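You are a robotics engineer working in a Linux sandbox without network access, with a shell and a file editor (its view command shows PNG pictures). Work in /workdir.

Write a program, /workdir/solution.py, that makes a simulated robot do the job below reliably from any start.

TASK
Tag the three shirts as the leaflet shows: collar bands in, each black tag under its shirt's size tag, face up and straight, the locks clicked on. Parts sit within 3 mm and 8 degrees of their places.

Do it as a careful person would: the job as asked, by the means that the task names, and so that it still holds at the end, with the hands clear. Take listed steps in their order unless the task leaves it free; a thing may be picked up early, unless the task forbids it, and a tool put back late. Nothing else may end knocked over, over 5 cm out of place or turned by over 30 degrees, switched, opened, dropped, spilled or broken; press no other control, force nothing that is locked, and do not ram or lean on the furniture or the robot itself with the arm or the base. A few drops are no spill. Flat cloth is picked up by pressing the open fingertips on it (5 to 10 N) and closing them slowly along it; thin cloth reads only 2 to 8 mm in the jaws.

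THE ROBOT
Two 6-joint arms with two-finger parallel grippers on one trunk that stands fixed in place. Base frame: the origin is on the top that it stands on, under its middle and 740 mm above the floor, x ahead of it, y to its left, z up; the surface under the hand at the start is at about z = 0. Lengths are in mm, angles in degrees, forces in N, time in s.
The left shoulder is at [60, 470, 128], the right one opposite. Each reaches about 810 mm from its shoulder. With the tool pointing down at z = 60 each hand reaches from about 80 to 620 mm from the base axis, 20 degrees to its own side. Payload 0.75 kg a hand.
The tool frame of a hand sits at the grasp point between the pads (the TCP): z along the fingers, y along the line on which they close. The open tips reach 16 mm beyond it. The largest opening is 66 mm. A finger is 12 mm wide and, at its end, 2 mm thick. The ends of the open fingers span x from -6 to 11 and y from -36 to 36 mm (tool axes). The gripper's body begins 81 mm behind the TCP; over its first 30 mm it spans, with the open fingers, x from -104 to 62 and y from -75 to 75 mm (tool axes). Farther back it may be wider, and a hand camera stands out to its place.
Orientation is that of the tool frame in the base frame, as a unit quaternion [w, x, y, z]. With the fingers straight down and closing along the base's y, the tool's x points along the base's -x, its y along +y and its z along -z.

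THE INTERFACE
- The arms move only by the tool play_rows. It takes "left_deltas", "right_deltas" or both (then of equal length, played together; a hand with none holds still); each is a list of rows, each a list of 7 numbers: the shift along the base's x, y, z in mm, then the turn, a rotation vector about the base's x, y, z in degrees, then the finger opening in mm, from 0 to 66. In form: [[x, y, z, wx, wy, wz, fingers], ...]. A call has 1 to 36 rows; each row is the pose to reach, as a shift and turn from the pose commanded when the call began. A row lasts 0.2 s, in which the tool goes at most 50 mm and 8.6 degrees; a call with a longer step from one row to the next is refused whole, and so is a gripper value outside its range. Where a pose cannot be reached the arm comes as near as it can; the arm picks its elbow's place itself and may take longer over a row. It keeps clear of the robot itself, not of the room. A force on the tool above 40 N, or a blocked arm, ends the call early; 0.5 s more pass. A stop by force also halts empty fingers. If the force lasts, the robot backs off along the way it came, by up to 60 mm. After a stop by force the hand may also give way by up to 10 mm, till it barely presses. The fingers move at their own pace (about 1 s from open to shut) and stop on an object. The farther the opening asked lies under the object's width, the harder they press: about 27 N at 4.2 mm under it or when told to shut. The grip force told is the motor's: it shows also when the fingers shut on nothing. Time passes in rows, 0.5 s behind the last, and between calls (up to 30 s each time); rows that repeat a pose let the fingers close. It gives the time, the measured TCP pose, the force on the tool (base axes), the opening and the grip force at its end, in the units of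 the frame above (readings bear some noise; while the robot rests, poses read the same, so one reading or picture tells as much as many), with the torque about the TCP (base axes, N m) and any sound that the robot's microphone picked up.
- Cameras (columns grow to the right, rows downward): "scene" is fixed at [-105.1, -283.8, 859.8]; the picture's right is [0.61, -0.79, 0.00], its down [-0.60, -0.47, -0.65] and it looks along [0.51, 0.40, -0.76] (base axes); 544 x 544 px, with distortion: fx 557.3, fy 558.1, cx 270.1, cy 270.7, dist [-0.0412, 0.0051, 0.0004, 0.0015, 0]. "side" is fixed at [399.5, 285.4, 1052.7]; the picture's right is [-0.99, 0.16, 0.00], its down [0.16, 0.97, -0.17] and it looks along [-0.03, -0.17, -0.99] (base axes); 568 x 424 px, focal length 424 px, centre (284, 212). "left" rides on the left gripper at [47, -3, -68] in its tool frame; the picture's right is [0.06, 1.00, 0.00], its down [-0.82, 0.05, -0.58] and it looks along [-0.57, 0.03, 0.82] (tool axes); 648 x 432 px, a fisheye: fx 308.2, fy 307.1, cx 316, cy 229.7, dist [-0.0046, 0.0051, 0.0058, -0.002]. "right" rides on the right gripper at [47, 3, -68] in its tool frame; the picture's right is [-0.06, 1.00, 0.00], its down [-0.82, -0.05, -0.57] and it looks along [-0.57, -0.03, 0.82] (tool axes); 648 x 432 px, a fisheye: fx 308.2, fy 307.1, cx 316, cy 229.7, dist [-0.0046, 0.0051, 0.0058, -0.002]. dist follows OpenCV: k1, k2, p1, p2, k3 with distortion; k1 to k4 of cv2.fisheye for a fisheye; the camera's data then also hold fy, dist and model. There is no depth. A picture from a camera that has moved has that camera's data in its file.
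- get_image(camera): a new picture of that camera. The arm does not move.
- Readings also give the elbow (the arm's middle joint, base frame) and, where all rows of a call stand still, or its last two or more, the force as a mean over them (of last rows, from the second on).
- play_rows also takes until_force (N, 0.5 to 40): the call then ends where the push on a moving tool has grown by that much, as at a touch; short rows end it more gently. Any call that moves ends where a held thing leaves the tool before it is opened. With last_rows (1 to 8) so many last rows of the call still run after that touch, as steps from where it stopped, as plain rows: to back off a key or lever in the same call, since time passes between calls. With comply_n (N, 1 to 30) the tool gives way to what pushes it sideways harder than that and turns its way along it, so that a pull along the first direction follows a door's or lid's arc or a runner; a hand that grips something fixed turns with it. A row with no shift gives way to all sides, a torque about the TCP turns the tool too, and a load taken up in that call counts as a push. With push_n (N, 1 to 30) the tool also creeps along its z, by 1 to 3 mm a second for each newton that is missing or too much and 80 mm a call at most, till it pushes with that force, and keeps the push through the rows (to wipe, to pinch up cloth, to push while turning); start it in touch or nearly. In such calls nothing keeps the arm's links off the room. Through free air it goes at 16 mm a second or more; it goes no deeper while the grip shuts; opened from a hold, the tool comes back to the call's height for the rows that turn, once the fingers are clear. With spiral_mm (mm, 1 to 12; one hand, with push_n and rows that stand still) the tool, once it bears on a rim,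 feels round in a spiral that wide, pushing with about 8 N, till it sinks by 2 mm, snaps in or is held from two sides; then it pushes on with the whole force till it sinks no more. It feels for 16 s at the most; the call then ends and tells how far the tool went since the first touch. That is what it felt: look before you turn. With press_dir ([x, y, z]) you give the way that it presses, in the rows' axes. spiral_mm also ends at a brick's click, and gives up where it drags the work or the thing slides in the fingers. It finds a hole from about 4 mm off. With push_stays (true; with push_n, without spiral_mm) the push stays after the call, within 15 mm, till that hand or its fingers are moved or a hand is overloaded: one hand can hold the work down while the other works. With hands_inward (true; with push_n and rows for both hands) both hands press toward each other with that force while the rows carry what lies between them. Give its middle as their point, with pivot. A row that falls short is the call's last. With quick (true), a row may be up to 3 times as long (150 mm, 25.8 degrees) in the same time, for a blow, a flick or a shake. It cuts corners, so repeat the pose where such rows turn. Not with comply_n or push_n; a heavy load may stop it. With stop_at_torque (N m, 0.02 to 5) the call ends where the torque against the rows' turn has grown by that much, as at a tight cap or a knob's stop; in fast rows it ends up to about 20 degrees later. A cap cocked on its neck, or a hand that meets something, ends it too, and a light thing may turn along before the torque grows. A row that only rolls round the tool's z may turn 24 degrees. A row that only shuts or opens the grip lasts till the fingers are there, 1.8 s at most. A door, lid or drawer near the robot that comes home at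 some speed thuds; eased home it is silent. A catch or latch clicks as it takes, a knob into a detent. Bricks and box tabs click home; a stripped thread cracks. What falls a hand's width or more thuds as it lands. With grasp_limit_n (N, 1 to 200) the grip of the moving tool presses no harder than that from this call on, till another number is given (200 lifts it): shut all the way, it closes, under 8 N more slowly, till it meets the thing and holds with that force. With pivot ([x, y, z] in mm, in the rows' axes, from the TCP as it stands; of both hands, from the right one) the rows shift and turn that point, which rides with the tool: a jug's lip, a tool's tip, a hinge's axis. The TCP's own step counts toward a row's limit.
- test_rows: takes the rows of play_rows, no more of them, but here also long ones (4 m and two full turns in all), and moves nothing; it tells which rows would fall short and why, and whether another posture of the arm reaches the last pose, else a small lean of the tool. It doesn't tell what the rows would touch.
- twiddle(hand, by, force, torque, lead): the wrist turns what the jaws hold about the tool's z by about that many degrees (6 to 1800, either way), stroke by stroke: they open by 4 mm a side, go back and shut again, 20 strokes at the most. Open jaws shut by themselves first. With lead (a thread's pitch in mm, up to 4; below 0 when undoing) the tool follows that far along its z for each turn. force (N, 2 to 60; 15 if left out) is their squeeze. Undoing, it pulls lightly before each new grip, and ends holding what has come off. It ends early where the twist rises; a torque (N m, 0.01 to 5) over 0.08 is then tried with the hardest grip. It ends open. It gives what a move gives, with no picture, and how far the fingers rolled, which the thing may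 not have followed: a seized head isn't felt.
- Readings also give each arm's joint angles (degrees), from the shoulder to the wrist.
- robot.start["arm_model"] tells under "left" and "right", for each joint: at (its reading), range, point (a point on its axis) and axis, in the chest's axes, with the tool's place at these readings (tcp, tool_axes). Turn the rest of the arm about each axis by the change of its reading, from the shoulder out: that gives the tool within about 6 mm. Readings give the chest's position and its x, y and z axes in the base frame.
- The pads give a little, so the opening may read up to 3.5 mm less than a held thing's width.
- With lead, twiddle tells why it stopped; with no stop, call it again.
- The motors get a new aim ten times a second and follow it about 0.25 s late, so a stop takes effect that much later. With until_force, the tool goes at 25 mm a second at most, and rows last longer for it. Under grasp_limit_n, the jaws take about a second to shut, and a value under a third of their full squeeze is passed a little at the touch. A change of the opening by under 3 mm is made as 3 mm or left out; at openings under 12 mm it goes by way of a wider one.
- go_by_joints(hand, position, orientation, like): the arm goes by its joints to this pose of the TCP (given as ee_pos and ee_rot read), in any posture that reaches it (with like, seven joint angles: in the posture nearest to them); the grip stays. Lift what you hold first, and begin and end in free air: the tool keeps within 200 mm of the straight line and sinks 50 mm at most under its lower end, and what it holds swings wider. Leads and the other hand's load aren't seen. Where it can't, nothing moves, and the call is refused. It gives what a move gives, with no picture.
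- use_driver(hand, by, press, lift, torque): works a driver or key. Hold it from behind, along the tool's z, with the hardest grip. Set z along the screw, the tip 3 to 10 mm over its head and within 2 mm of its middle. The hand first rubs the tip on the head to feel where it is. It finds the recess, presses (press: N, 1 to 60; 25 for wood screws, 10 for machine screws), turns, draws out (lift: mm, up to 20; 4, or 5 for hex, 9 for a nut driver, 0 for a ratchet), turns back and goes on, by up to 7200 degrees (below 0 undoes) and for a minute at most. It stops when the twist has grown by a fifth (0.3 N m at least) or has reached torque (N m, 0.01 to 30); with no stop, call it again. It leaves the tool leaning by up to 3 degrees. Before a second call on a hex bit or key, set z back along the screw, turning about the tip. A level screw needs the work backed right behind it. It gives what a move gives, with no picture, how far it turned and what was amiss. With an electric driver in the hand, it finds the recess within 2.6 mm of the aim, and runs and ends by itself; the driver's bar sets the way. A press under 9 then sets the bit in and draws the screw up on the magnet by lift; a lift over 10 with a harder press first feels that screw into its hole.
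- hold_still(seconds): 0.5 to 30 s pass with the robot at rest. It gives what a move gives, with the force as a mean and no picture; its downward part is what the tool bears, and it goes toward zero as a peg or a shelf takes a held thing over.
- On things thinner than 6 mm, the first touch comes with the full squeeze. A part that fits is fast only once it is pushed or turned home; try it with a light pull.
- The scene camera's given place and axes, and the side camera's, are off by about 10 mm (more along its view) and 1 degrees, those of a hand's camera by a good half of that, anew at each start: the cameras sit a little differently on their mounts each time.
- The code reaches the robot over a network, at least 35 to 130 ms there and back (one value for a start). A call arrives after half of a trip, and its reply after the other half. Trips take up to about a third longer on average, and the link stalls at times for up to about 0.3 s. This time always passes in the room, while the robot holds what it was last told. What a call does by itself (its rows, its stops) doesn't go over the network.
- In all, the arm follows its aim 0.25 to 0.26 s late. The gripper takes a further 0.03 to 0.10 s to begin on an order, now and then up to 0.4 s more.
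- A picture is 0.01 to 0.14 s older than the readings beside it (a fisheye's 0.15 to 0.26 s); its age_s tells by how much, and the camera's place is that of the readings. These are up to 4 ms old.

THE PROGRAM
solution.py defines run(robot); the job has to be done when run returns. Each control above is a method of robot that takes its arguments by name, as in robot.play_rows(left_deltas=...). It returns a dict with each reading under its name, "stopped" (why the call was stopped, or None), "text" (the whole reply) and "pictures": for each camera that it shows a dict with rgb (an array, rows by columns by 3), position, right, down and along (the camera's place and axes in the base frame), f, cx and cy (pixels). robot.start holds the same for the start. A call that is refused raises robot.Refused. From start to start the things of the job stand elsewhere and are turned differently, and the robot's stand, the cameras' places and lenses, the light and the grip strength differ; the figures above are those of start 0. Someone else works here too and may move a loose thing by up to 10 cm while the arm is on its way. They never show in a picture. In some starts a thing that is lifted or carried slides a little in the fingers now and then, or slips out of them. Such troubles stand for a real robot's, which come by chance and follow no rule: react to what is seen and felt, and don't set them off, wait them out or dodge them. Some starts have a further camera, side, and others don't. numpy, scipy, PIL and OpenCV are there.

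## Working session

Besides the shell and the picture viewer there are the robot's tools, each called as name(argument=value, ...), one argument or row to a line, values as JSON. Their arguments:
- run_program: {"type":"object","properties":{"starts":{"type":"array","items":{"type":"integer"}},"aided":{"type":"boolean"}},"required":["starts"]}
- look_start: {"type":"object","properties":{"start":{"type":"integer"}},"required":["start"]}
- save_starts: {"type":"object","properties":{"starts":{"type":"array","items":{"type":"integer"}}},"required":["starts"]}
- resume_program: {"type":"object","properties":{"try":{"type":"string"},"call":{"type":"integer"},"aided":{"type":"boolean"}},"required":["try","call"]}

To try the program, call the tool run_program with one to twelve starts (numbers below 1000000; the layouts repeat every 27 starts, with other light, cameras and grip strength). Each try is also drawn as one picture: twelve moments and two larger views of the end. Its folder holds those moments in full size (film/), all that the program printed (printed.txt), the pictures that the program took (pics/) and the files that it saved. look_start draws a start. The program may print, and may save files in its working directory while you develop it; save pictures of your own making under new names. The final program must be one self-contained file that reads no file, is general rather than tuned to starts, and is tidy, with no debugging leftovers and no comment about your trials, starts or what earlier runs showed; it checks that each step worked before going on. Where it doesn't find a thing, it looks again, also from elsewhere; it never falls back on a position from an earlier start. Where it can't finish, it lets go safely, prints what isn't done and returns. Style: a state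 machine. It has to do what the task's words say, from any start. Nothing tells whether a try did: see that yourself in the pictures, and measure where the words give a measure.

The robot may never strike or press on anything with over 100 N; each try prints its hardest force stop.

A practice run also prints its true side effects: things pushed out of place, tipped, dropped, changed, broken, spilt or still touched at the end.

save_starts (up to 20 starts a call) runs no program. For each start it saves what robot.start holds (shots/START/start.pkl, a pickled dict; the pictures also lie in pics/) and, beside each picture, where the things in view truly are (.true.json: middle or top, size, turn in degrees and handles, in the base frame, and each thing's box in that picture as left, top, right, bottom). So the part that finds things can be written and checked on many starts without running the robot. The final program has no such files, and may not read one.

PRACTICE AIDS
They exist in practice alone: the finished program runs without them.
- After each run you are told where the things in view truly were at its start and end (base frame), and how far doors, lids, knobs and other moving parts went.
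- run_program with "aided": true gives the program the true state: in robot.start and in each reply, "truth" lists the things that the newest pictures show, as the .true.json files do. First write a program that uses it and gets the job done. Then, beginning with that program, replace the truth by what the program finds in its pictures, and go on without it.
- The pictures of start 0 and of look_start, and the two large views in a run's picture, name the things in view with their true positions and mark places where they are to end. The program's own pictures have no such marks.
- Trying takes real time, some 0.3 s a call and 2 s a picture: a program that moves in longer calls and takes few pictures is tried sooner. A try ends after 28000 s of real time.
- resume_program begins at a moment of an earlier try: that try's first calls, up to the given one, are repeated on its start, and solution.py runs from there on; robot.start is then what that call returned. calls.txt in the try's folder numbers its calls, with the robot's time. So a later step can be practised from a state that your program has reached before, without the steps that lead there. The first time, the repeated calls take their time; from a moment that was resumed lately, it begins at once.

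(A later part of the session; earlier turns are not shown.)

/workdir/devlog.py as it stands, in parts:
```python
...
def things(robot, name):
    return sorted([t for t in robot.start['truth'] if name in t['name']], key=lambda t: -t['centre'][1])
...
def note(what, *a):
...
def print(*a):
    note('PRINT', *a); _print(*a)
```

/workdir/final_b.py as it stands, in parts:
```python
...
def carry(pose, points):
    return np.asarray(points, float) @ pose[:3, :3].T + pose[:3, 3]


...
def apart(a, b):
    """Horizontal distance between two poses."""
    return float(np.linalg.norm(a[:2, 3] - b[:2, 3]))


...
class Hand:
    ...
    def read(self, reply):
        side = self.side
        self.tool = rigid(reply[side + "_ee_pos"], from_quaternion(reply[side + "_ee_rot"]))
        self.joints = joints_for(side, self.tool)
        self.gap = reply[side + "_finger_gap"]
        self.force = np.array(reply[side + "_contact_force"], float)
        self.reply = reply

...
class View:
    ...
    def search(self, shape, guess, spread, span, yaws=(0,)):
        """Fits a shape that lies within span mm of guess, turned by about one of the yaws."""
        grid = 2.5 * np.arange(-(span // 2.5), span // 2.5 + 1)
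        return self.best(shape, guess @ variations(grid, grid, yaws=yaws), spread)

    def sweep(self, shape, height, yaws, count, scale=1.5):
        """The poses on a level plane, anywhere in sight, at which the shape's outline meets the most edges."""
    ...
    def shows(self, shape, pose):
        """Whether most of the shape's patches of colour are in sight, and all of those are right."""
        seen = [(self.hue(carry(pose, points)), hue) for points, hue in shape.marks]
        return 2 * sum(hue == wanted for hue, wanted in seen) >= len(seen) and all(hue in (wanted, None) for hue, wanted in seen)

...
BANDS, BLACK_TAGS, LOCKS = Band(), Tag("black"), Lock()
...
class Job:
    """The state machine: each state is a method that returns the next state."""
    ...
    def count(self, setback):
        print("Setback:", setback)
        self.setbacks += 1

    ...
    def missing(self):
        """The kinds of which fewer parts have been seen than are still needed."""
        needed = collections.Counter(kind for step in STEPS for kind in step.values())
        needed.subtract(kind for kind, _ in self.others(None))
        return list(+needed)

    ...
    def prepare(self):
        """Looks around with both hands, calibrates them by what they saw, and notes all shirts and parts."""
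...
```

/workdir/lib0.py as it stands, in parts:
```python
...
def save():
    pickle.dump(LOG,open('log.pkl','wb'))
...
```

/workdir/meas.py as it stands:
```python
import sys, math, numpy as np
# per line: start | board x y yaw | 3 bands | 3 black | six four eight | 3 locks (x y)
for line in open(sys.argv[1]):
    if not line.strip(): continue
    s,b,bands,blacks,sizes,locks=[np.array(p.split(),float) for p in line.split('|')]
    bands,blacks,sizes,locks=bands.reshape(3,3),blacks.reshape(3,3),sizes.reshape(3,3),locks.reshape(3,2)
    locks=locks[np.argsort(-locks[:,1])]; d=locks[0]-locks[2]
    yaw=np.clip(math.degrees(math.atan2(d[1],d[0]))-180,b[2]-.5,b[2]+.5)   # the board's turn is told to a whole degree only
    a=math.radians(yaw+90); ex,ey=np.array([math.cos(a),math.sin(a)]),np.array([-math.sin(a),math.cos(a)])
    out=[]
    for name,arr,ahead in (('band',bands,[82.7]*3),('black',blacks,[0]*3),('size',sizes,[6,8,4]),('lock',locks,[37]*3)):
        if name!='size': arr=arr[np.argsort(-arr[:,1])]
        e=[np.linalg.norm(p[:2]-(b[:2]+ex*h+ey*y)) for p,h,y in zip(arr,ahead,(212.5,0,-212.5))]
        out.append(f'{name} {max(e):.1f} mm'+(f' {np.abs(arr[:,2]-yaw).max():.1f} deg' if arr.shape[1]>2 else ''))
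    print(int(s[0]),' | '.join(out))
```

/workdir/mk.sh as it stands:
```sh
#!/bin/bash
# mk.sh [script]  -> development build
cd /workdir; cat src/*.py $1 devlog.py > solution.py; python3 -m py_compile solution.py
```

run_program(
  starts=[293,294,295,296,297,298,299,300,301,302,303,304],
)

```text
start 293: the program ran to its end; ended at 912 s after 434 calls; force stops 0; side effects: none; picture: runs/056_start293/film.png
truly, at the start (base frame, mm): shirt board middle [273.0, 62.0, 20.0], turned -92.0 degrees; collar band middle [201.0, 454.0, 10.0], turned -92.0 degrees; black hang tag middle [488.0, 448.0, 14.0], turned -89.0 degrees; size six tag middle [492.0, 202.0, 14.0], turned -89.0 degrees; collar band middle [293.0, 482.0, 10.0], turned -86.0 degrees; black hang tag middle [489.0, 284.0, 14.0], turned -89.0 degrees; size four tag middle [496.0, 38.0, 14.0], turned -89.0 degrees; collar band middle [396.0, 476.0, 10.0], turned -97.0 degrees; black hang tag middle [491.0, 120.0, 14.0], turned -89.0 degrees; size eight tag middle [488.0, 366.0, 14.0], turned -89.0 degrees; tag lock middle [514.0, -42.0, 12.0], turned 91.0 degrees; tag lock middle [478.0, -84.0, 12.0], turned 91.0 degrees; tag lock middle [515.0, -126.0, 12.0], turned 91.0 degrees; tag rack middle [494.0, 168.0, 7.0], turned -89.0 degrees; thumb nut middle [310.0, -425.0, 7.0], turned 90.0 degrees; thumb nut middle [250.0, -425.0, 7.0], turned 90.0 degrees
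truly, at the end (base frame, mm): shirt board middle [273.0, 63.0, 20.0], turned -92.0 degrees; collar band middle [347.0, -154.0, 32.0], turned -93.0 degrees; black hang tag middle [281.0, 276.0, 25.0], turned -93.0 degrees; size six tag middle [288.0, 275.0, 25.0], turned -92.0 degrees; collar band middle [365.0, 273.0, 32.0], turned -92.0 degrees; black hang tag middle [273.0, 63.0, 25.0], turned -92.0 degrees; size four tag middle [280.0, 62.0, 25.0], turned -92.0 degrees; collar band middle [355.0, 59.0, 32.0], turned -93.0 degrees; black hang tag middle [263.0, -151.0, 25.0], turned -93.0 degrees; size eight tag middle [267.0, -151.0, 25.0], turned -92.0 degrees; tag lock middle [319.0, 274.0, 35.0], turned 58.0 degrees; tag lock middle [310.0, 61.0, 35.0], turned 113.0 degrees; tag lock middle [301.0, -152.0, 35.0], turned 93.0 degrees; thumb nut middle [310.0, -425.0, 7.0], turned 90.0 degrees; eyelet middle [370.0, -425.0, 8.0], turned 90.0 degrees; thumb nut middle [250.0, -425.0, 7.0], turned 90.0 degrees
Shirt 6 is tagged.
Shirt 4 is tagged.
Shirt 8 is tagged.

start 294: the program ran to its end; ended at 956 s after 470 calls; force stops 0; side effects: none; picture: runs/056_start294/film.png
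truly, at the start (base frame, mm): shirt board middle [295.0, 24.0, 20.0], turned -92.0 degrees; collar band middle [212.0, 451.0, 10.0], turned -61.0 degrees; black hang tag middle [504.0, 341.0, 14.0], turned -92.0 degrees; size six tag middle [499.0, 95.0, 14.0], turned -92.0 degrees; collar band middle [311.0, 503.0, 10.0], turned -91.0 degrees; black hang tag middle [500.0, 177.0, 14.0], turned -92.0 degrees; size four tag middle [497.0, -69.0, 14.0], turned -92.0 degrees; collar band middle [406.0, 461.0, 10.0], turned -96.0 degrees; black hang tag middle [495.0, 13.0, 14.0], turned -92.0 degrees; size eight tag middle [502.0, 259.0, 14.0], turned -92.0 degrees; tag lock middle [511.0, -149.0, 12.0], turned 88.0 degrees; tag lock middle [474.0, -190.0, 12.0], turned 88.0 degrees; tag lock middle [509.0, -233.0, 12.0], turned 88.0 degrees; guide bar middle [345.0, -660.0, 21.0], turned -90.0 degrees; white string cone middle [460.0, -748.0, 58.0], turned 90.0 degrees; red string cone middle [460.0, -660.0, 58.0], turned 90.0 degrees
truly, at the end (base frame, mm): shirt board middle [295.0, 24.0, 20.0], turned -92.0 degrees; collar band middle [371.0, -193.0, 32.0], turned -91.0 degrees; black hang tag middle [301.0, 236.0, 25.0], turned -92.0 degrees; size six tag middle [307.0, 236.0, 25.0], turned -92.0 degrees; collar band middle [384.0, 234.0, 32.0], turned -92.0 degrees; black hang tag middle [294.0, 23.0, 25.0], turned -92.0 degrees; size four tag middle [302.0, 23.0, 25.0], turned -92.0 degrees; collar band middle [378.0, 20.0, 32.0], turned -92.0 degrees; black hang tag middle [288.0, -190.0, 25.0], turned -92.0 degrees; size eight tag middle [292.0, -189.0, 25.0], turned -92.0 degrees; tag lock middle [338.0, 235.0, 35.0], turned 84.0 degrees; tag lock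 middle [332.0, 22.0, 35.0], turned 94.0 degrees; tag lock middle [325.0, -191.0, 35.0], turned 90.0 degrees; thumb nut middle [310.0, -425.0, 7.0], turned 90.0 degrees; thumb nut middle [250.0, -425.0, 7.0], turned 90.0 degrees; eyelet middle [370.0, -425.0, 8.0], turned 90.0 degrees
Setback: the left arm was stopped: stopped in row 9 (left hand): the held thing left the tool; the commanded pose is now the measured one
Setback: the left arm was stopped: stopped in row 10 (left hand): the held thing left the tool; the commanded pose is now the measured one
Shirt 6 is tagged.
Shirt 4 is tagged.
Shirt 8 is tagged.

start 295: the program ran to its end; ended at 892 s after 424 calls; force stops 0; side effects: none; picture: runs/056_start295/film.png
truly, at the start (base frame, mm): shirt board middle [285.0, 82.0, 20.0], turned -90.0 degrees; collar band middle [227.0, 462.0, 10.0], turned -93.0 degrees; black hang tag middle [491.0, 336.0, 14.0], turned -91.0 degrees; size six tag middle [487.0, 91.0, 14.0], turned -91.0 degrees; collar band middle [314.0, 504.0, 10.0], turned -88.0 degrees; black hang tag middle [487.0, 173.0, 14.0], turned -91.0 degrees; size four tag middle [485.0, -73.0, 14.0], turned -91.0 degrees; collar band middle [394.0, 468.0, 10.0], turned -108.0 degrees; black hang tag middle [483.0, 9.0, 14.0], turned -91.0 degrees; size eight tag middle [489.0, 255.0, 14.0], turned -91.0 degrees; tag lock middle [500.0, -154.0, 12.0], turned 89.0 degrees; tag lock middle [462.0, -195.0, 12.0], turned 89.0 degrees; tag lock middle [497.0, -238.0, 12.0], turned 89.0 degrees; tag rack middle [487.0, 57.0, 7.0], turned -91.0 degrees; tagging leaflet middle [669.0, 51.0, 133.0], turned -89.0 degrees; thumb nut middle [310.0, -425.0, 7.0], turned 90.0 degrees
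truly, at the end (base frame, mm): shirt board middle [285.0, 82.0, 20.0], turned -90.0 degrees; collar band middle [368.0, -132.0, 32.0], turned -91.0 degrees; black hang tag middle [286.0, 294.0, 25.0], turned -90.0 degrees; size six tag middle [291.0, 295.0, 25.0], turned -90.0 degrees; collar band middle [369.0, 293.0, 32.0], turned -90.0 degrees; black hang tag middle [286.0, 83.0, 25.0], turned -91.0 degrees; size four tag middle [293.0, 82.0, 25.0], turned -91.0 degrees; collar band middle [369.0, 80.0, 32.0], turned -91.0 degrees; black hang tag middle [283.0, -131.0, 25.0], turned -91.0 degrees; size eight tag middle [287.0, -130.0, 25.0], turned -90.0 degrees; tag lock middle [324.0, 295.0, 35.0], turned 79.0 degrees; tag lock middle [322.0, 82.0, 35.0], turned 135.0 degrees; tag lock middle [321.0, -131.0, 35.0], turned 75.0 degrees; thumb nut middle [310.0, -425.0, 7.0], turned 90.0 degrees; thumb nut middle [250.0, -425.0, 7.0], turned 90.0 degrees; eyelet middle [370.0, -425.0, 8.0], turned 90.0 degrees
Shirt 6 is tagged.
Shirt 4 is tagged.
Shirt 8 is tagged.

start 296: the program ran to its end; ended at 885 s after 415 calls; force stops 0; side effects: none; picture: runs/056_start296/film.png
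truly, at the start (base frame, mm): shirt board middle [288.0, 69.0, 20.0], turned -86.0 degrees; collar band middle [217.0, 470.0, 10.0], turned -106.0 degrees; black hang tag middle [499.0, 350.0, 14.0], turned -90.0 degrees; size six tag middle [501.0, 104.0, 14.0], turned -90.0 degrees; collar band middle [310.0, 494.0, 10.0], turned -114.0 degrees; black hang tag middle [499.0, 186.0, 14.0], turned -90.0 degrees; size four tag middle [503.0, -60.0, 14.0], turned -90.0 degrees; collar band middle [504.0, 453.0, 10.0], turned -124.0 degrees; black hang tag middle [499.0, 22.0, 14.0], turned -90.0 degrees; size eight tag middle [499.0, 268.0, 14.0], turned -90.0 degrees; tag lock middle [520.0, -140.0, 12.0], turned 90.0 degrees; tag lock middle [484.0, -182.0, 12.0], turned 90.0 degrees; tag lock middle [520.0, -224.0, 12.0], turned 90.0 degrees; guide bar middle [345.0, -660.0, 21.0], turned -90.0 degrees; red string cone middle [460.0, -660.0, 58.0], turned 90.0 degrees; white string cone middle [460.0, -748.0, 58.0], turned 90.0 degrees
truly, at the end (base frame, mm): shirt board middle [288.0, 69.0, 20.0], turned -86.0 degrees; collar band middle [371.0, 74.0, 32.0], turned -86.0 degrees; black hang tag middle [272.0, 281.0, 25.0], turned -86.0 degrees; size six tag middle [278.0, 281.0, 25.0], turned -86.0 degrees; collar band middle [354.0, 287.0, 32.0], turned -86.0 degrees; black hang tag middle [287.0, 70.0, 25.0], turned -86.0 degrees; size four tag middle [295.0, 70.0, 25.0], turned -86.0 degrees; collar band middle [387.0, -138.0, 32.0], turned -86.0 degrees; black hang tag middle [304.0, -143.0, 25.0], turned -86.0 degrees; size eight tag middle [307.0, -144.0, 25.0], turned -86.0 degrees; tag lock middle [309.0, 284.0, 35.0], turned 89.0 degrees; tag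 lock middle [325.0, 71.0, 35.0], turned 116.0 degrees; tag lock middle [341.0, -141.0, 35.0], turned 98.0 degrees; thumb nut middle [310.0, -425.0, 7.0], turned 90.0 degrees; thumb nut middle [250.0, -425.0, 7.0], turned 90.0 degrees; eyelet middle [370.0, -425.0, 8.0], turned 90.0 degrees
Shirt 6 is tagged.
Shirt 4 is tagged.
Shirt 8 is tagged.

start 297: the program ran to its end; ended at 894 s after 430 calls; force stops 0; side effects: none; picture: runs/056_start297/film.png
truly, at the start (base frame, mm): shirt board middle [294.0, 43.0, 20.0], turned -92.0 degrees; collar band middle [209.0, 466.0, 10.0], turned -82.0 degrees; black hang tag middle [505.0, 344.0, 14.0], turned -91.0 degrees; size six tag middle [502.0, 98.0, 14.0], turned -91.0 degrees; collar band middle [288.0, 494.0, 10.0], turned -82.0 degrees; black hang tag middle [502.0, 180.0, 14.0], turned -91.0 degrees; size four tag middle [501.0, -66.0, 14.0], turned -91.0 degrees; collar band middle [481.0, 470.0, 10.0], turned -94.0 degrees; black hang tag middle [498.0, 16.0, 14.0], turned -91.0 degrees; size eight tag middle [503.0, 262.0, 14.0], turned -91.0 degrees; tag lock middle [516.0, -146.0, 12.0], turned 89.0 degrees; tag lock middle [479.0, -188.0, 12.0], turned 89.0 degrees; tag lock middle [514.0, -230.0, 12.0], turned 89.0 degrees; tag rack middle [502.0, 64.0, 7.0], turned -91.0 degrees; thumb nut middle [310.0, -425.0, 7.0], turned 90.0 degrees; eyelet middle [370.0, -425.0, 8.0], turned 90.0 degrees
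truly, at the end (base frame, mm): shirt board middle [294.0, 43.0, 20.0], turned -92.0 degrees; collar band middle [368.0, -173.0, 32.0], turned -93.0 degrees; black hang tag middle [302.0, 255.0, 25.0], turned -93.0 degrees; size six tag middle [309.0, 254.0, 25.0], turned -93.0 degrees; collar band middle [386.0, 251.0, 32.0], turned -93.0 degrees; black hang tag middle [293.0, 44.0, 25.0], turned -92.0 degrees; size four tag middle [301.0, 42.0, 25.0], turned -93.0 degrees; collar band middle [376.0, 39.0, 32.0], turned -92.0 degrees; black hang tag middle [284.0, -170.0, 25.0], turned -93.0 degrees; size eight tag middle [288.0, -171.0, 25.0], turned -92.0 degrees; tag lock middle [340.0, 254.0, 35.0], turned 67.0 degrees; tag lock middle [331.0, 41.0, 35.0], turned 86.0 degrees; tag lock middle [322.0, -172.0, 35.0], turned 87.0 degrees; thumb nut middle [310.0, -425.0, 7.0], turned 90.0 degrees; thumb nut middle [250.0, -425.0, 7.0], turned 90.0 degrees; eyelet middle [370.0, -425.0, 8.0], turned 90.0 degrees
Shirt 6 is tagged.
Shirt 4 is tagged.
Shirt 8 is tagged.

start 298: the program ran to its end; ended at 920 s after 432 calls; force stops 0; side effects: none; picture: runs/056_start298/film.png
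truly, at the start (base frame, mm): shirt board middle [310.0, 56.0, 20.0], turned -90.0 degrees; collar band middle [231.0, 477.0, 10.0], turned -110.0 degrees; black hang tag middle [499.0, 350.0, 14.0], turned -90.0 degrees; size six tag middle [501.0, 104.0, 14.0], turned -90.0 degrees; collar band middle [331.0, 462.0, 10.0], turned -88.0 degrees; black hang tag middle [499.0, 186.0, 14.0], turned -90.0 degrees; size four tag middle [503.0, -60.0, 14.0], turned -90.0 degrees; collar band middle [415.0, 487.0, 10.0], turned -85.0 degrees; black hang tag middle [499.0, 22.0, 14.0], turned -90.0 degrees; size eight tag middle [499.0, 268.0, 14.0], turned -90.0 degrees; tag lock middle [520.0, -140.0, 12.0], turned 90.0 degrees; tag lock middle [484.0, -182.0, 12.0], turned 90.0 degrees; tag lock middle [520.0, -224.0, 12.0], turned 90.0 degrees; tag rack middle [502.0, 70.0, 7.0], turned -90.0 degrees; tagging leaflet middle [666.0, 51.0, 133.0], turned -92.0 degrees; thumb nut middle [310.0, -425.0, 7.0], turned 90.0 degrees
truly, at the end (base frame, mm): shirt board middle [310.0, 56.0, 20.0], turned -90.0 degrees; collar band middle [395.0, 267.0, 32.0], turned -91.0 degrees; black hang tag middle [311.0, 268.0, 25.0], turned -91.0 degrees; size six tag middle [318.0, 269.0, 25.0], turned -90.0 degrees; collar band middle [392.0, -158.0, 32.0], turned -90.0 degrees; black hang tag middle [310.0, 55.0, 25.0], turned -91.0 degrees; size four tag middle [317.0, 55.0, 25.0], turned -91.0 degrees; collar band middle [394.0, 54.0, 32.0], turned -91.0 degrees; black hang tag middle [307.0, -157.0, 25.0], turned -91.0 degrees; size eight tag middle [312.0, -157.0, 25.0], turned -91.0 degrees; tag lock middle [348.0, 269.0, 35.0], turned 90.0 degrees; tag lock middle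 [347.0, 56.0, 35.0], turned 106.0 degrees; tag lock middle [345.0, -157.0, 35.0], turned 95.0 degrees; thumb nut middle [310.0, -425.0, 7.0], turned 90.0 degrees; thumb nut middle [250.0, -425.0, 7.0], turned 90.0 degrees; eyelet middle [370.0, -425.0, 8.0], turned 90.0 degrees
Setback: the collar band is not where it was
Shirt 6 is tagged.
Shirt 4 is tagged.
Shirt 8 is tagged.

start 299: the program ran to its end; ended at 886 s after 428 calls; force stops 0; side effects: none; picture: runs/056_start299/film.png
truly, at the start (base frame, mm): shirt board middle [260.0, 54.0, 20.0], turned -95.0 degrees; collar band middle [199.0, 450.0, 10.0], turned -114.0 degrees; black hang tag middle [477.0, 342.0, 14.0], turned -89.0 degrees; size six tag middle [483.0, 96.0, 14.0], turned -89.0 degrees; collar band middle [318.0, 504.0, 10.0], turned -78.0 degrees; black hang tag middle [480.0, 178.0, 14.0], turned -89.0 degrees; size four tag middle [487.0, -68.0, 14.0], turned -89.0 degrees; collar band middle [408.0, 442.0, 10.0], turned -85.0 degrees; black hang tag middle [482.0, 14.0, 14.0], turned -89.0 degrees; size eight tag middle [478.0, 260.0, 14.0], turned -89.0 degrees; tag lock middle [506.0, -147.0, 12.0], turned 91.0 degrees; tag lock middle [470.0, -190.0, 12.0], turned 91.0 degrees; tag lock middle [507.0, -231.0, 12.0], turned 91.0 degrees; tag rack middle [484.0, 62.0, 7.0], turned -89.0 degrees; thumb nut middle [310.0, -425.0, 7.0], turned 90.0 degrees; eyelet middle [370.0, -425.0, 8.0], turned 90.0 degrees
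truly, at the end (base frame, mm): shirt board middle [260.0, 54.0, 20.0], turned -95.0 degrees; collar band middle [323.0, -165.0, 32.0], turned -95.0 degrees; black hang tag middle [279.0, 267.0, 25.0], turned -95.0 degrees; size six tag middle [285.0, 266.0, 25.0], turned -95.0 degrees; collar band middle [362.0, 259.0, 32.0], turned -95.0 degrees; black hang tag middle [260.0, 54.0, 25.0], turned -95.0 degrees; size four tag middle [267.0, 53.0, 25.0], turned -95.0 degrees; collar band middle [343.0, 46.0, 32.0], turned -96.0 degrees; black hang tag middle [241.0, -157.0, 25.0], turned -95.0 degrees; size eight tag middle [244.0, -159.0, 25.0], turned -95.0 degrees; tag lock middle [316.0, 263.0, 35.0], turned 86.0 degrees; tag lock middle [297.0, 51.0, 35.0], turned 90.0 degrees; tag lock middle [278.0, -161.0, 35.0], turned 88.0 degrees; thumb nut middle [310.0, -425.0, 7.0], turned 90.0 degrees; thumb nut middle [250.0, -425.0, 7.0], turned 90.0 degrees; eyelet middle [370.0, -425.0, 8.0], turned 90.0 degrees
Shirt 6 is tagged.
Shirt 4 is tagged.
Shirt 8 is tagged.

start 300: the program ran to its end; ended at 881 s after 421 calls; force stops 0; side effects: none; picture: runs/056_start300/film.png
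truly, at the start (base frame, mm): shirt board middle [260.0, 43.0, 20.0], turned -86.0 degrees; collar band middle [198.0, 498.0, 10.0], turned -107.0 degrees; black hang tag middle [521.0, 292.0, 14.0], turned -94.0 degrees; size six tag middle [505.0, 46.0, 14.0], turned -94.0 degrees; collar band middle [286.0, 440.0, 10.0], turned -87.0 degrees; black hang tag middle [509.0, 128.0, 14.0], turned -94.0 degrees; size four tag middle [495.0, -118.0, 14.0], turned -94.0 degrees; collar band middle [407.0, 500.0, 10.0], turned -88.0 degrees; black hang tag middle [497.0, -36.0, 14.0], turned -94.0 degrees; size eight tag middle [515.0, 210.0, 14.0], turned -94.0 degrees; tag lock middle [506.0, -199.0, 12.0], turned 86.0 degrees; tag lock middle [467.0, -238.0, 12.0], turned 86.0 degrees; tag lock middle [500.0, -282.0, 12.0], turned 86.0 degrees; tag rack middle [504.0, 12.0, 7.0], turned -94.0 degrees; thumb nut middle [310.0, -425.0, 7.0], turned 90.0 degrees; tagging leaflet middle [689.0, 64.0, 133.0], turned -90.0 degrees
truly, at the end (base frame, mm): shirt board middle [260.0, 43.0, 20.0], turned -85.0 degrees; collar band middle [326.0, 261.0, 32.0], turned -86.0 degrees; black hang tag middle [242.0, 255.0, 25.0], turned -85.0 degrees; size six tag middle [249.0, 256.0, 25.0], turned -85.0 degrees; collar band middle [360.0, -163.0, 32.0], turned -86.0 degrees; black hang tag middle [259.0, 43.0, 25.0], turned -86.0 degrees; size four tag middle [267.0, 44.0, 25.0], turned -86.0 degrees; collar band middle [342.0, 49.0, 32.0], turned -86.0 degrees; black hang tag middle [277.0, -168.0, 25.0], turned -86.0 degrees; size eight tag middle [280.0, -170.0, 25.0], turned -85.0 degrees; tag lock middle [280.0, 258.0, 35.0], turned 84.0 degrees; tag lock middle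 [297.0, 46.0, 35.0], turned 91.0 degrees; tag lock middle [314.0, -166.0, 35.0], turned 90.0 degrees; thumb nut middle [310.0, -425.0, 7.0], turned 90.0 degrees; thumb nut middle [250.0, -425.0, 7.0], turned 90.0 degrees; eyelet middle [370.0, -425.0, 8.0], turned 90.0 degrees
Shirt 6 is tagged.
Shirt 4 is tagged.
Shirt 8 is tagged.

start 301: the program ran to its end; ended at 873 s after 430 calls; force stops 0; side effects: none; picture: runs/056_start301/film.png
truly, at the start (base frame, mm): shirt board middle [291.0, 43.0, 20.0], turned -93.0 degrees; collar band middle [197.0, 456.0, 10.0], turned -117.0 degrees; black hang tag middle [499.0, 336.0, 14.0], turned -90.0 degrees; size six tag middle [500.0, 90.0, 14.0], turned -90.0 degrees; collar band middle [292.0, 471.0, 10.0], turned -105.0 degrees; black hang tag middle [499.0, 172.0, 14.0], turned -90.0 degrees; size four tag middle [502.0, -74.0, 14.0], turned -90.0 degrees; collar band middle [396.0, 432.0, 10.0], turned -113.0 degrees; black hang tag middle [498.0, 8.0, 14.0], turned -90.0 degrees; size eight tag middle [499.0, 254.0, 14.0], turned -90.0 degrees; tag lock middle [519.0, -154.0, 12.0], turned 90.0 degrees; tag lock middle [483.0, -196.0, 12.0], turned 90.0 degrees; tag lock middle [519.0, -238.0, 12.0], turned 90.0 degrees; red string cone middle [460.0, -660.0, 58.0], turned 90.0 degrees; square post middle [455.0, -825.0, 94.0], turned -90.0 degrees; guide bar middle [345.0, -660.0, 21.0], turned -90.0 degrees
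truly, at the end (base frame, mm): shirt board middle [291.0, 43.0, 20.0], turned -93.0 degrees; collar band middle [374.0, 38.0, 32.0], turned -94.0 degrees; black hang tag middle [302.0, 255.0, 25.0], turned -93.0 degrees; size six tag middle [308.0, 256.0, 25.0], turned -93.0 degrees; collar band middle [385.0, 251.0, 32.0], turned -93.0 degrees; black hang tag middle [290.0, 42.0, 25.0], turned -93.0 degrees; size four tag middle [299.0, 42.0, 25.0], turned -93.0 degrees; collar band middle [363.0, -175.0, 32.0], turned -94.0 degrees; black hang tag middle [280.0, -170.0, 25.0], turned -94.0 degrees; size eight tag middle [283.0, -169.0, 25.0], turned -93.0 degrees; tag lock middle [339.0, 253.0, 35.0], turned 79.0 degrees; tag lock middle [328.0, 41.0, 35.0], turned 90.0 degrees; tag lock middle [317.0, -172.0, 35.0], turned 88.0 degrees; thumb nut middle [310.0, -425.0, 7.0], turned 90.0 degrees; eyelet middle [370.0, -425.0, 8.0], turned 90.0 degrees; thumb nut middle [250.0, -425.0, 7.0], turned 90.0 degrees
Shirt 6 is tagged.
Shirt 4 is tagged.
Shirt 8 is tagged.

start 302: the program ran to its end; ended at 998 s after 485 calls; force stops 0; side effects: none; picture: runs/056_start302/film.png
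truly, at the start (base frame, mm): shirt board middle [280.0, 66.0, 20.0], turned -96.0 degrees; collar band middle [194.0, 463.0, 10.0], turned -108.0 degrees; black hang tag middle [517.0, 361.0, 14.0], turned -91.0 degrees; size six tag middle [516.0, 115.0, 14.0], turned -91.0 degrees; collar band middle [306.0, 505.0, 10.0], turned -89.0 degrees; black hang tag middle [515.0, 197.0, 14.0], turned -91.0 degrees; size four tag middle [517.0, -49.0, 14.0], turned -91.0 degrees; collar band middle [450.0, 482.0, 10.0], turned -74.0 degrees; black hang tag middle [513.0, 33.0, 14.0], turned -91.0 degrees; size eight tag middle [516.0, 279.0, 14.0], turned -91.0 degrees; tag lock middle [533.0, -129.0, 12.0], turned 89.0 degrees; tag lock middle [496.0, -171.0, 12.0], turned 89.0 degrees; tag lock middle [532.0, -213.0, 12.0], turned 89.0 degrees; tag rack middle [517.0, 81.0, 7.0], turned -91.0 degrees; thumb nut middle [310.0, -425.0, 7.0], turned 90.0 degrees; eyelet middle [370.0, -425.0, 8.0], turned 90.0 degrees
truly, at the end (base frame, mm): shirt board middle [280.0, 66.0, 20.0], turned -96.0 degrees; collar band middle [341.0, -155.0, 32.0], turned -97.0 degrees; black hang tag middle [257.0, -146.0, 25.0], turned -96.0 degrees; size six tag middle [307.0, 277.0, 25.0], turned -97.0 degrees; collar band middle [384.0, 270.0, 32.0], turned -95.0 degrees; black hang tag middle [301.0, 278.0, 25.0], turned -97.0 degrees; size four tag middle [288.0, 65.0, 25.0], turned -96.0 degrees; collar band middle [363.0, 58.0, 32.0], turned -97.0 degrees; black hang tag middle [280.0, 66.0, 25.0], turned -96.0 degrees; size eight tag middle [263.0, -146.0, 25.0], turned -96.0 degrees; tag lock middle [339.0, 274.0, 35.0], turned 76.0 degrees; tag lock middle [317.0, 62.0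, 35.0], turned 103.0 degrees; tag lock middle [295.0, -150.0, 35.0], turned 85.0 degrees; thumb nut middle [310.0, -425.0, 7.0], turned 90.0 degrees; thumb nut middle [250.0, -425.0, 7.0], turned 90.0 degrees; eyelet middle [370.0, -425.0, 8.0], turned 90.0 degrees
Setback: no black tag is in sight and in reach
Shirt 6 is tagged.
Shirt 4 is tagged.
Shirt 8 is tagged.

start 303: the program ran to its end; ended at 924 s after 453 calls; force stops 0; side effects: none; picture: runs/056_start303/film.png
truly, at the start (base frame, mm): shirt board middle [287.0, 75.0, 20.0], turned -87.0 degrees; collar band middle [215.0, 478.0, 10.0], turned -73.0 degrees; black hang tag middle [499.0, 350.0, 14.0], turned -90.0 degrees; size six tag middle [501.0, 104.0, 14.0], turned -90.0 degrees; collar band middle [317.0, 478.0, 10.0], turned -115.0 degrees; black hang tag middle [499.0, 186.0, 14.0], turned -90.0 degrees; size four tag middle [503.0, -60.0, 14.0], turned -90.0 degrees; collar band middle [417.0, 487.0, 10.0], turned -103.0 degrees; black hang tag middle [499.0, 22.0, 14.0], turned -90.0 degrees; size eight tag middle [499.0, 268.0, 14.0], turned -90.0 degrees; tag lock middle [520.0, -140.0, 12.0], turned 90.0 degrees; tag lock middle [484.0, -182.0, 12.0], turned 90.0 degrees; tag lock middle [520.0, -224.0, 12.0], turned 90.0 degrees; tag rack middle [502.0, 70.0, 7.0], turned -90.0 degrees; thumb nut middle [310.0, -425.0, 7.0], turned 90.0 degrees; eyelet middle [370.0, -425.0, 8.0], turned 90.0 degrees
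truly, at the end (base frame, mm): shirt board middle [287.0, 75.0, 20.0], turned -87.0 degrees; collar band middle [370.0, 79.0, 32.0], turned -88.0 degrees; black hang tag middle [274.0, 288.0, 25.0], turned -87.0 degrees; size six tag middle [280.0, 288.0, 25.0], turned -87.0 degrees; collar band middle [383.0, -132.0, 32.0], turned -87.0 degrees; black hang tag middle [286.0, 76.0, 25.0], turned -87.0 degrees; size four tag middle [295.0, 75.0, 25.0], turned -87.0 degrees; collar band middle [358.0, 292.0, 32.0], turned -87.0 degrees; black hang tag middle [298.0, -138.0, 25.0], turned -87.0 degrees; size eight tag middle [302.0, -139.0, 25.0], turned -86.0 degrees; tag lock middle [311.0, 290.0, 35.0], turned 86.0 degrees; tag lock middle [324.0, 77.0, 35.0], turned 141.0 degrees; tag lock middle [336.0, -136.0, 35.0], turned 100.0 degrees; thumb nut middle [310.0, -425.0, 7.0], turned 90.0 degrees; thumb nut middle [250.0, -425.0, 7.0], turned 90.0 degrees; eyelet middle [370.0, -425.0, 8.0], turned 90.0 degrees
Shirt 6 is tagged.
Shirt 4 is tagged.
Shirt 8 is tagged.

start 304: the program ran to its end; ended at 918 s after 433 calls; force stops 0; side effects: none; picture: runs/056_start304/film.png
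truly, at the start (base frame, mm): shirt board middle [267.0, 82.0, 20.0], turned -95.0 degrees; collar band middle [230.0, 497.0, 10.0], turned -106.0 degrees; black hang tag middle [488.0, 364.0, 14.0], turned -89.0 degrees; size six tag middle [492.0, 118.0, 14.0], turned -89.0 degrees; collar band middle [310.0, 468.0, 10.0], turned -94.0 degrees; black hang tag middle [489.0, 200.0, 14.0], turned -89.0 degrees; size four tag middle [495.0, -46.0, 14.0], turned -89.0 degrees; collar band middle [417.0, 478.0, 10.0], turned -63.0 degrees; black hang tag middle [491.0, 36.0, 14.0], turned -89.0 degrees; size eight tag middle [488.0, 282.0, 14.0], turned -89.0 degrees; tag lock middle [513.0, -126.0, 12.0], turned 91.0 degrees; tag lock middle [478.0, -168.0, 12.0], turned 91.0 degrees; tag lock middle [514.0, -210.0, 12.0], turned 91.0 degrees; tag rack middle [493.0, 84.0, 7.0], turned -89.0 degrees; thumb nut middle [310.0, -425.0, 7.0], turned 90.0 degrees; eyelet middle [370.0, -425.0, 8.0], turned 90.0 degrees
truly, at the end (base frame, mm): shirt board middle [267.0, 82.0, 20.0], turned -95.0 degrees; collar band middle [369.0, 287.0, 32.0], turned -96.0 degrees; black hang tag middle [284.0, 295.0, 25.0], turned -95.0 degrees; size six tag middle [290.0, 294.0, 25.0], turned -95.0 degrees; collar band middle [332.0, -137.0, 32.0], turned -95.0 degrees; black hang tag middle [267.0, 82.0, 25.0], turned -95.0 degrees; size four tag middle [274.0, 81.0, 25.0], turned -95.0 degrees; collar band middle [350.0, 74.0, 32.0], turned -93.0 degrees; black hang tag middle [248.0, -131.0, 25.0], turned -95.0 degrees; size eight tag middle [253.0, -130.0, 25.0], turned -95.0 degrees; tag lock middle [322.0, 291.0, 35.0], turned 87.0 degrees; tag lock middle [304.0, 79.0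, 35.0], turned 126.0 degrees; tag lock middle [286.0, -133.0, 35.0], turned 85.0 degrees; thumb nut middle [310.0, -425.0, 7.0], turned 90.0 degrees; thumb nut middle [250.0, -425.0, 7.0], turned 90.0 degrees; eyelet middle [370.0, -425.0, 8.0], turned 90.0 degrees
Shirt 6 is tagged.
Shirt 4 is tagged.
Shirt 8 is tagged.
```

```bash
cd /workdir && cat > r056.txt <<'E'
293 | 273 63 -92 | 347 -154 -93 365 273 -92 355 59 -93 | 281 276 -93 273 63 -92 263 -151 -93 | 288 275 -92 280 62 -92 267 -151 -92 | 319 274 310 61 301 -152
294 | 295 24 -92 | 371 -193 -91 384 234 -92 378 20 -92 | 301 236 -92 294 23 -92 288 -190 -92 | 307 236 -92 302 23 -92 292 -189 -92 | 338 235 332 22 325 -191
295 | 285 82 -90 | 368 -132 -91 369 293 -90 369 80 -91 | 286 294 -90 286 83 -91 283 -131 -91 | 291 295 -90 293 82 -91 287 -130 -90 | 324 295 322 82 321 -131
296 | 288 69 -86 | 371 74 -86 354 287 -86 387 -138 -86 | 272 281 -86 287 70 -86 304 -143 -86 | 278 281 -86 295 70 -86 307 -144 -86 | 309 284 325 71 341 -141
297 | 294 43 -92 | 368 -173 -93 386 251 -93 376 39 -92 | 302 255 -93 293 44 -92 284 -170 -93 | 309 254 -93 301 42 -93 288 -171 -92 | 340 254 331 41 322 -172
298 | 310 56 -90 | 395 267 -91 392 -158 -90 394 54 -91 | 311 268 -91 310 55 -91 307 -157 -91 | 318 269 -90 317 55 -91 312 -157 -91 | 348 269 347 56 345 -157
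299 | 260 54 -95 | 323 -165 -95 362 259 -95 343 46 -96 | 279 267 -95 260 54 -95 241 -157 -95 | 285 266 -95 267 53 -95 244 -159 -95 | 316 263 297 51 278 -161
300 | 260 43 -85 | 326 261 -86 360 -163 -86 342 49 -86 | 242 255 -85 259 43 -86 277 -168 -86 | 249 256 -85 267 44 -86 280 -170 -85 | 280 258 297 46 314 -166
301 | 291 43 -93 | 374 38 -94 385 251 -93 363 -175 -94 | 302 255 -93 290 42 -93 280 -170 -94 | 308 256 -93 299 42 -93 283 -169 -93 | 339 253 328 41 317 -172
302 | 280 66 -96 | 341 -155 -97 384 270 -95 363 58 -97 | 257 -146 -96 301 278 -97 280 66 -96 | 307 277 -97 288 65 -96 263 -146 -96 | 339 274 317 62 295 -150
303 | 287 75 -87 | 370 79 -88 383 -132 -87 358 292 -87 | 274 288 -87 286 76 -87 298 -138 -87 | 280 288 -87 295 75 -87 302 -139 -86 | 311 290 324 77 336 -136
304 | 267 82 -95 | 369 287 -96 332 -137 -95 350 74 -93 | 284 295 -95 267 82 -95 248 -131 -95 | 290 294 -95 274 81 -95 253 -130 -95 | 322 291 304 79 286 -133
E
python3 meas.py r056.txt
python3 - <<'E'
import glob,re,collections
S=collections.defaultdict(list)
for f in sorted(glob.glob('/workdir/runs/*/printed.txt')):
    m=re.search(r'(\d+)_start(\d+)',f); r,s=int(m[1]),int(m[2])
    if r<33 or r in (44,48,49,51,52,53): continue
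    t=open(f).read()
    if 'HARNESS' in t: continue
    if 'held thing left' in t: S['slip'].append(f'{r}_{s}({s%27}):{t.count("held thing left")}')
    if 'in sight and in reach' in t: S['unseen'].append(f'{r}_{s}({s%27})')
for k in S: print(k,*S[k])
from PIL import Image
fs=sorted(glob.glob('/workdir/runs/056_start302/pics/*.png'),key=lambda f:int(f.split('/')[-1].split('_')[0]))
fs=[f for f in fs if '/000_' not in f][:12]
im=Image.new('RGB',(1296,576))
for k,i in enumerate((2,3,4,5,7,8)): im.paste(Image.open(fs[i]).rotate(180).resize((432,288)),(432*(k%3),288*(k//3)))
im.save('/workdir/v/a.png')
E
```

```text
293 band 1.2 mm 0.6 deg | black 2.0 mm 0.6 deg | size 1.8 mm 0.4 deg | lock 1.1 mm
294 band 2.1 mm 0.7 deg | black 1.7 mm 0.3 deg | size 1.3 mm 0.3 deg | lock 1.6 mm
295 band 2.0 mm 0.6 deg | black 1.4 mm 0.6 deg | size 1.6 mm 0.6 deg | lock 0.9 mm
296 band 1.4 mm 0.3 deg | black 1.4 mm 0.3 deg | size 1.7 mm 0.3 deg | lock 0.9 mm
297 band 0.9 mm 0.6 deg | black 1.4 mm 0.6 deg | size 1.8 mm 0.6 deg | lock 1.1 mm
298 band 1.9 mm 0.6 deg | black 1.6 mm 0.6 deg | size 1.4 mm 0.6 deg | lock 0.9 mm
299 band 1.0 mm 0.9 deg | black 1.3 mm 0.1 deg | size 1.4 mm 0.1 deg | lock 0.7 mm
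300 band 1.0 mm 0.6 deg | black 1.0 mm 0.6 deg | size 1.8 mm 0.6 deg | lock 0.2 mm
301 band 1.6 mm 1.0 deg | black 1.4 mm 1.0 deg | size 1.1 mm 0.0 deg | lock 0.9 mm
302 band 1.3 mm 1.1 deg | black 1.2 mm 1.1 deg | size 1.0 mm 1.1 deg | lock 0.8 mm
303 band 1.0 mm 1.4 deg | black 1.7 mm 0.4 deg | size 2.5 mm 0.6 deg | lock 1.1 mm
304 band 1.6 mm 1.9 deg | black 1.6 mm 0.1 deg | size 1.2 mm 0.1 deg | lock 0.4 mm
slip 33_14(14):2 33_17(17):1 36_15(15):3 41_130(22):1 42_137(2):1 55_10(10):1 55_2(2):2 56_294(24):2
unseen 42_119(11) 47_207(18) 56_302(5)
```

View /workdir/v/a.png

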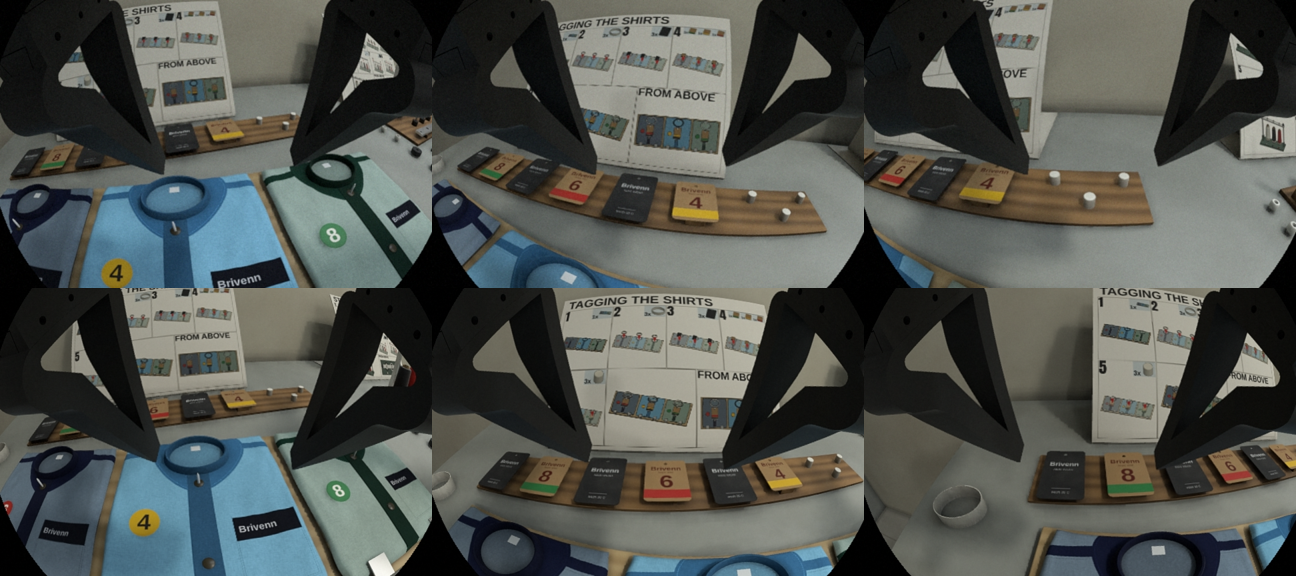

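```bash
cd /workdir && cat > e23.py <<'E'


_sp = Job.spot_parts
def _spot(self, views):
    kind = BLACK_TAGS
    for view in views:
        for rank, guess in enumerate(view.sweep(kind.shape, kind.rest, kind.yaws, 16)):
            if any(math.dist(carry(guess, [kind.middle, 0, 0])[:2], t['centre'][:2]) < 25 for t in things(self.robot, 'black')):
                fit = view.fit(kind.shape, guess, (1, 1, kind.loose[2], 5, 5, 2), 4)
                free = view.fit(kind.shape, guess, kind.loose, 9)
                note('try', view.id, rank, round(apart(guess, view.pose)), fit.pose, fit, view.shows(kind.shape, fit.pose), free.pose, free)
    _sp(self, views)
Job.spot_parts = _spot
def run(robot):
    job = Job(robot); job.prepare(); print([k.name for k in job.missing()])
E
./mk.sh e23.py
```

```text
(no output)
```

run_program(
  starts=[302,207],
  aided=true,
)

```text
start 302: the program ran to its end; ended at 54 s after 30 calls; force stops 0; side effects: none; picture: runs/057_start302/film.png
truly, at the start (base frame, mm): shirt board middle [280.0, 66.0, 20.0], turned -96.0 degrees; collar band middle [194.0, 463.0, 10.0], turned -108.0 degrees; black hang tag middle [517.0, 361.0, 14.0], turned -91.0 degrees; size six tag middle [516.0, 115.0, 14.0], turned -91.0 degrees; collar band middle [306.0, 505.0, 10.0], turned -89.0 degrees; black hang tag middle [515.0, 197.0, 14.0], turned -91.0 degrees; size four tag middle [517.0, -49.0, 14.0], turned -91.0 degrees; collar band middle [450.0, 482.0, 10.0], turned -74.0 degrees; black hang tag middle [513.0, 33.0, 14.0], turned -91.0 degrees; size eight tag middle [516.0, 279.0, 14.0], turned -91.0 degrees; tag lock middle [533.0, -129.0, 12.0], turned 89.0 degrees; tag lock middle [496.0, -171.0, 12.0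], turned 89.0 degrees; tag lock middle [532.0, -213.0, 12.0], turned 89.0 degrees; tag rack middle [517.0, 81.0, 7.0], turned -91.0 degrees; thumb nut middle [310.0, -425.0, 7.0], turned 90.0 degrees; eyelet middle [370.0, -425.0, 8.0], turned 90.0 degrees
truly, at the end (base frame, mm): shirt board middle [280.0, 66.0, 20.0], turned -96.0 degrees; collar band middle [194.0, 463.0, 10.0], turned -108.0 degrees; black hang tag middle [517.0, 361.0, 14.0], turned -91.0 degrees; size six tag middle [516.0, 115.0, 14.0], turned -91.0 degrees; collar band middle [306.0, 505.0, 10.0], turned -89.0 degrees; black hang tag middle [515.0, 197.0, 14.0], turned -91.0 degrees; size four tag middle [517.0, -49.0, 14.0], turned -91.0 degrees; collar band middle [450.0, 482.0, 10.0], turned -74.0 degrees; black hang tag middle [513.0, 33.0, 14.0], turned -91.0 degrees; size eight tag middle [516.0, 279.0, 14.0], turned -91.0 degrees; tag lock middle [533.0, -129.0, 12.0], turned 89.0 degrees; tag lock middle [496.0, -171.0, 12.0], turned 89.0 degrees; tag lock middle [532.0, -213.0, 12.0], turned 89.0 degrees; thumb nut middle [310.0, -425.0, 7.0], turned 90.0 degrees; thumb nut middle [250.0, -425.0, 7.0], turned 90.0 degrees; eyelet middle [370.0, -425.0, 8.0], turned 90.0 degrees
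['black tag']

start 207: the program ran to its end; ended at 54 s after 30 calls; force stops 0; side effects: none; picture: runs/057_start207/film.png
truly, at the start (base frame, mm): shirt board middle [264.0, 75.0, 20.0], turned -93.0 degrees; collar band middle [203.0, 482.0, 10.0], turned -106.0 degrees; black hang tag middle [506.0, 347.0, 14.0], turned -91.0 degrees; size six tag middle [502.0, 101.0, 14.0], turned -91.0 degrees; collar band middle [329.0, 504.0, 10.0], turned -93.0 degrees; black hang tag middle [502.0, 183.0, 14.0], turned -91.0 degrees; size four tag middle [500.0, -63.0, 14.0], turned -91.0 degrees; collar band middle [499.0, 450.0, 10.0], turned -74.0 degrees; black hang tag middle [498.0, 19.0, 14.0], turned -91.0 degrees; size eight tag middle [504.0, 265.0, 14.0], turned -91.0 degrees; tag lock middle [515.0, -143.0, 12.0], turned 89.0 degrees; tag lock middle [478.0, -184.0, 12.0], turned 89.0 degrees; tag lock middle [513.0, -227.0, 12.0], turned 89.0 degrees; tag rack middle [502.0, 67.0, 7.0], turned -91.0 degrees; tagging leaflet middle [684.0, 65.0, 133.0], turned -87.0 degrees; thumb nut middle [310.0, -425.0, 7.0], turned 90.0 degrees
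truly, at the end (base frame, mm): shirt board middle [264.0, 75.0, 20.0], turned -93.0 degrees; collar band middle [203.0, 482.0, 10.0], turned -106.0 degrees; black hang tag middle [506.0, 347.0, 14.0], turned -91.0 degrees; size six tag middle [502.0, 101.0, 14.0], turned -91.0 degrees; collar band middle [329.0, 504.0, 10.0], turned -93.0 degrees; black hang tag middle [502.0, 183.0, 14.0], turned -91.0 degrees; size four tag middle [500.0, -63.0, 14.0], turned -91.0 degrees; collar band middle [499.0, 450.0, 10.0], turned -74.0 degrees; black hang tag middle [498.0, 19.0, 14.0], turned -91.0 degrees; size eight tag middle [504.0, 265.0, 14.0], turned -91.0 degrees; tag lock middle [515.0, -143.0, 12.0], turned 89.0 degrees; tag lock middle [478.0, -184.0, 12.0], turned 89.0 degrees; tag lock middle [513.0, -227.0, 12.0], turned 89.0 degrees; thumb nut middle [310.0, -425.0, 7.0], turned 90.0 degrees; thumb nut middle [250.0, -425.0, 7.0], turned 90.0 degrees; eyelet middle [370.0, -425.0, 8.0], turned 90.0 degrees
[]
```

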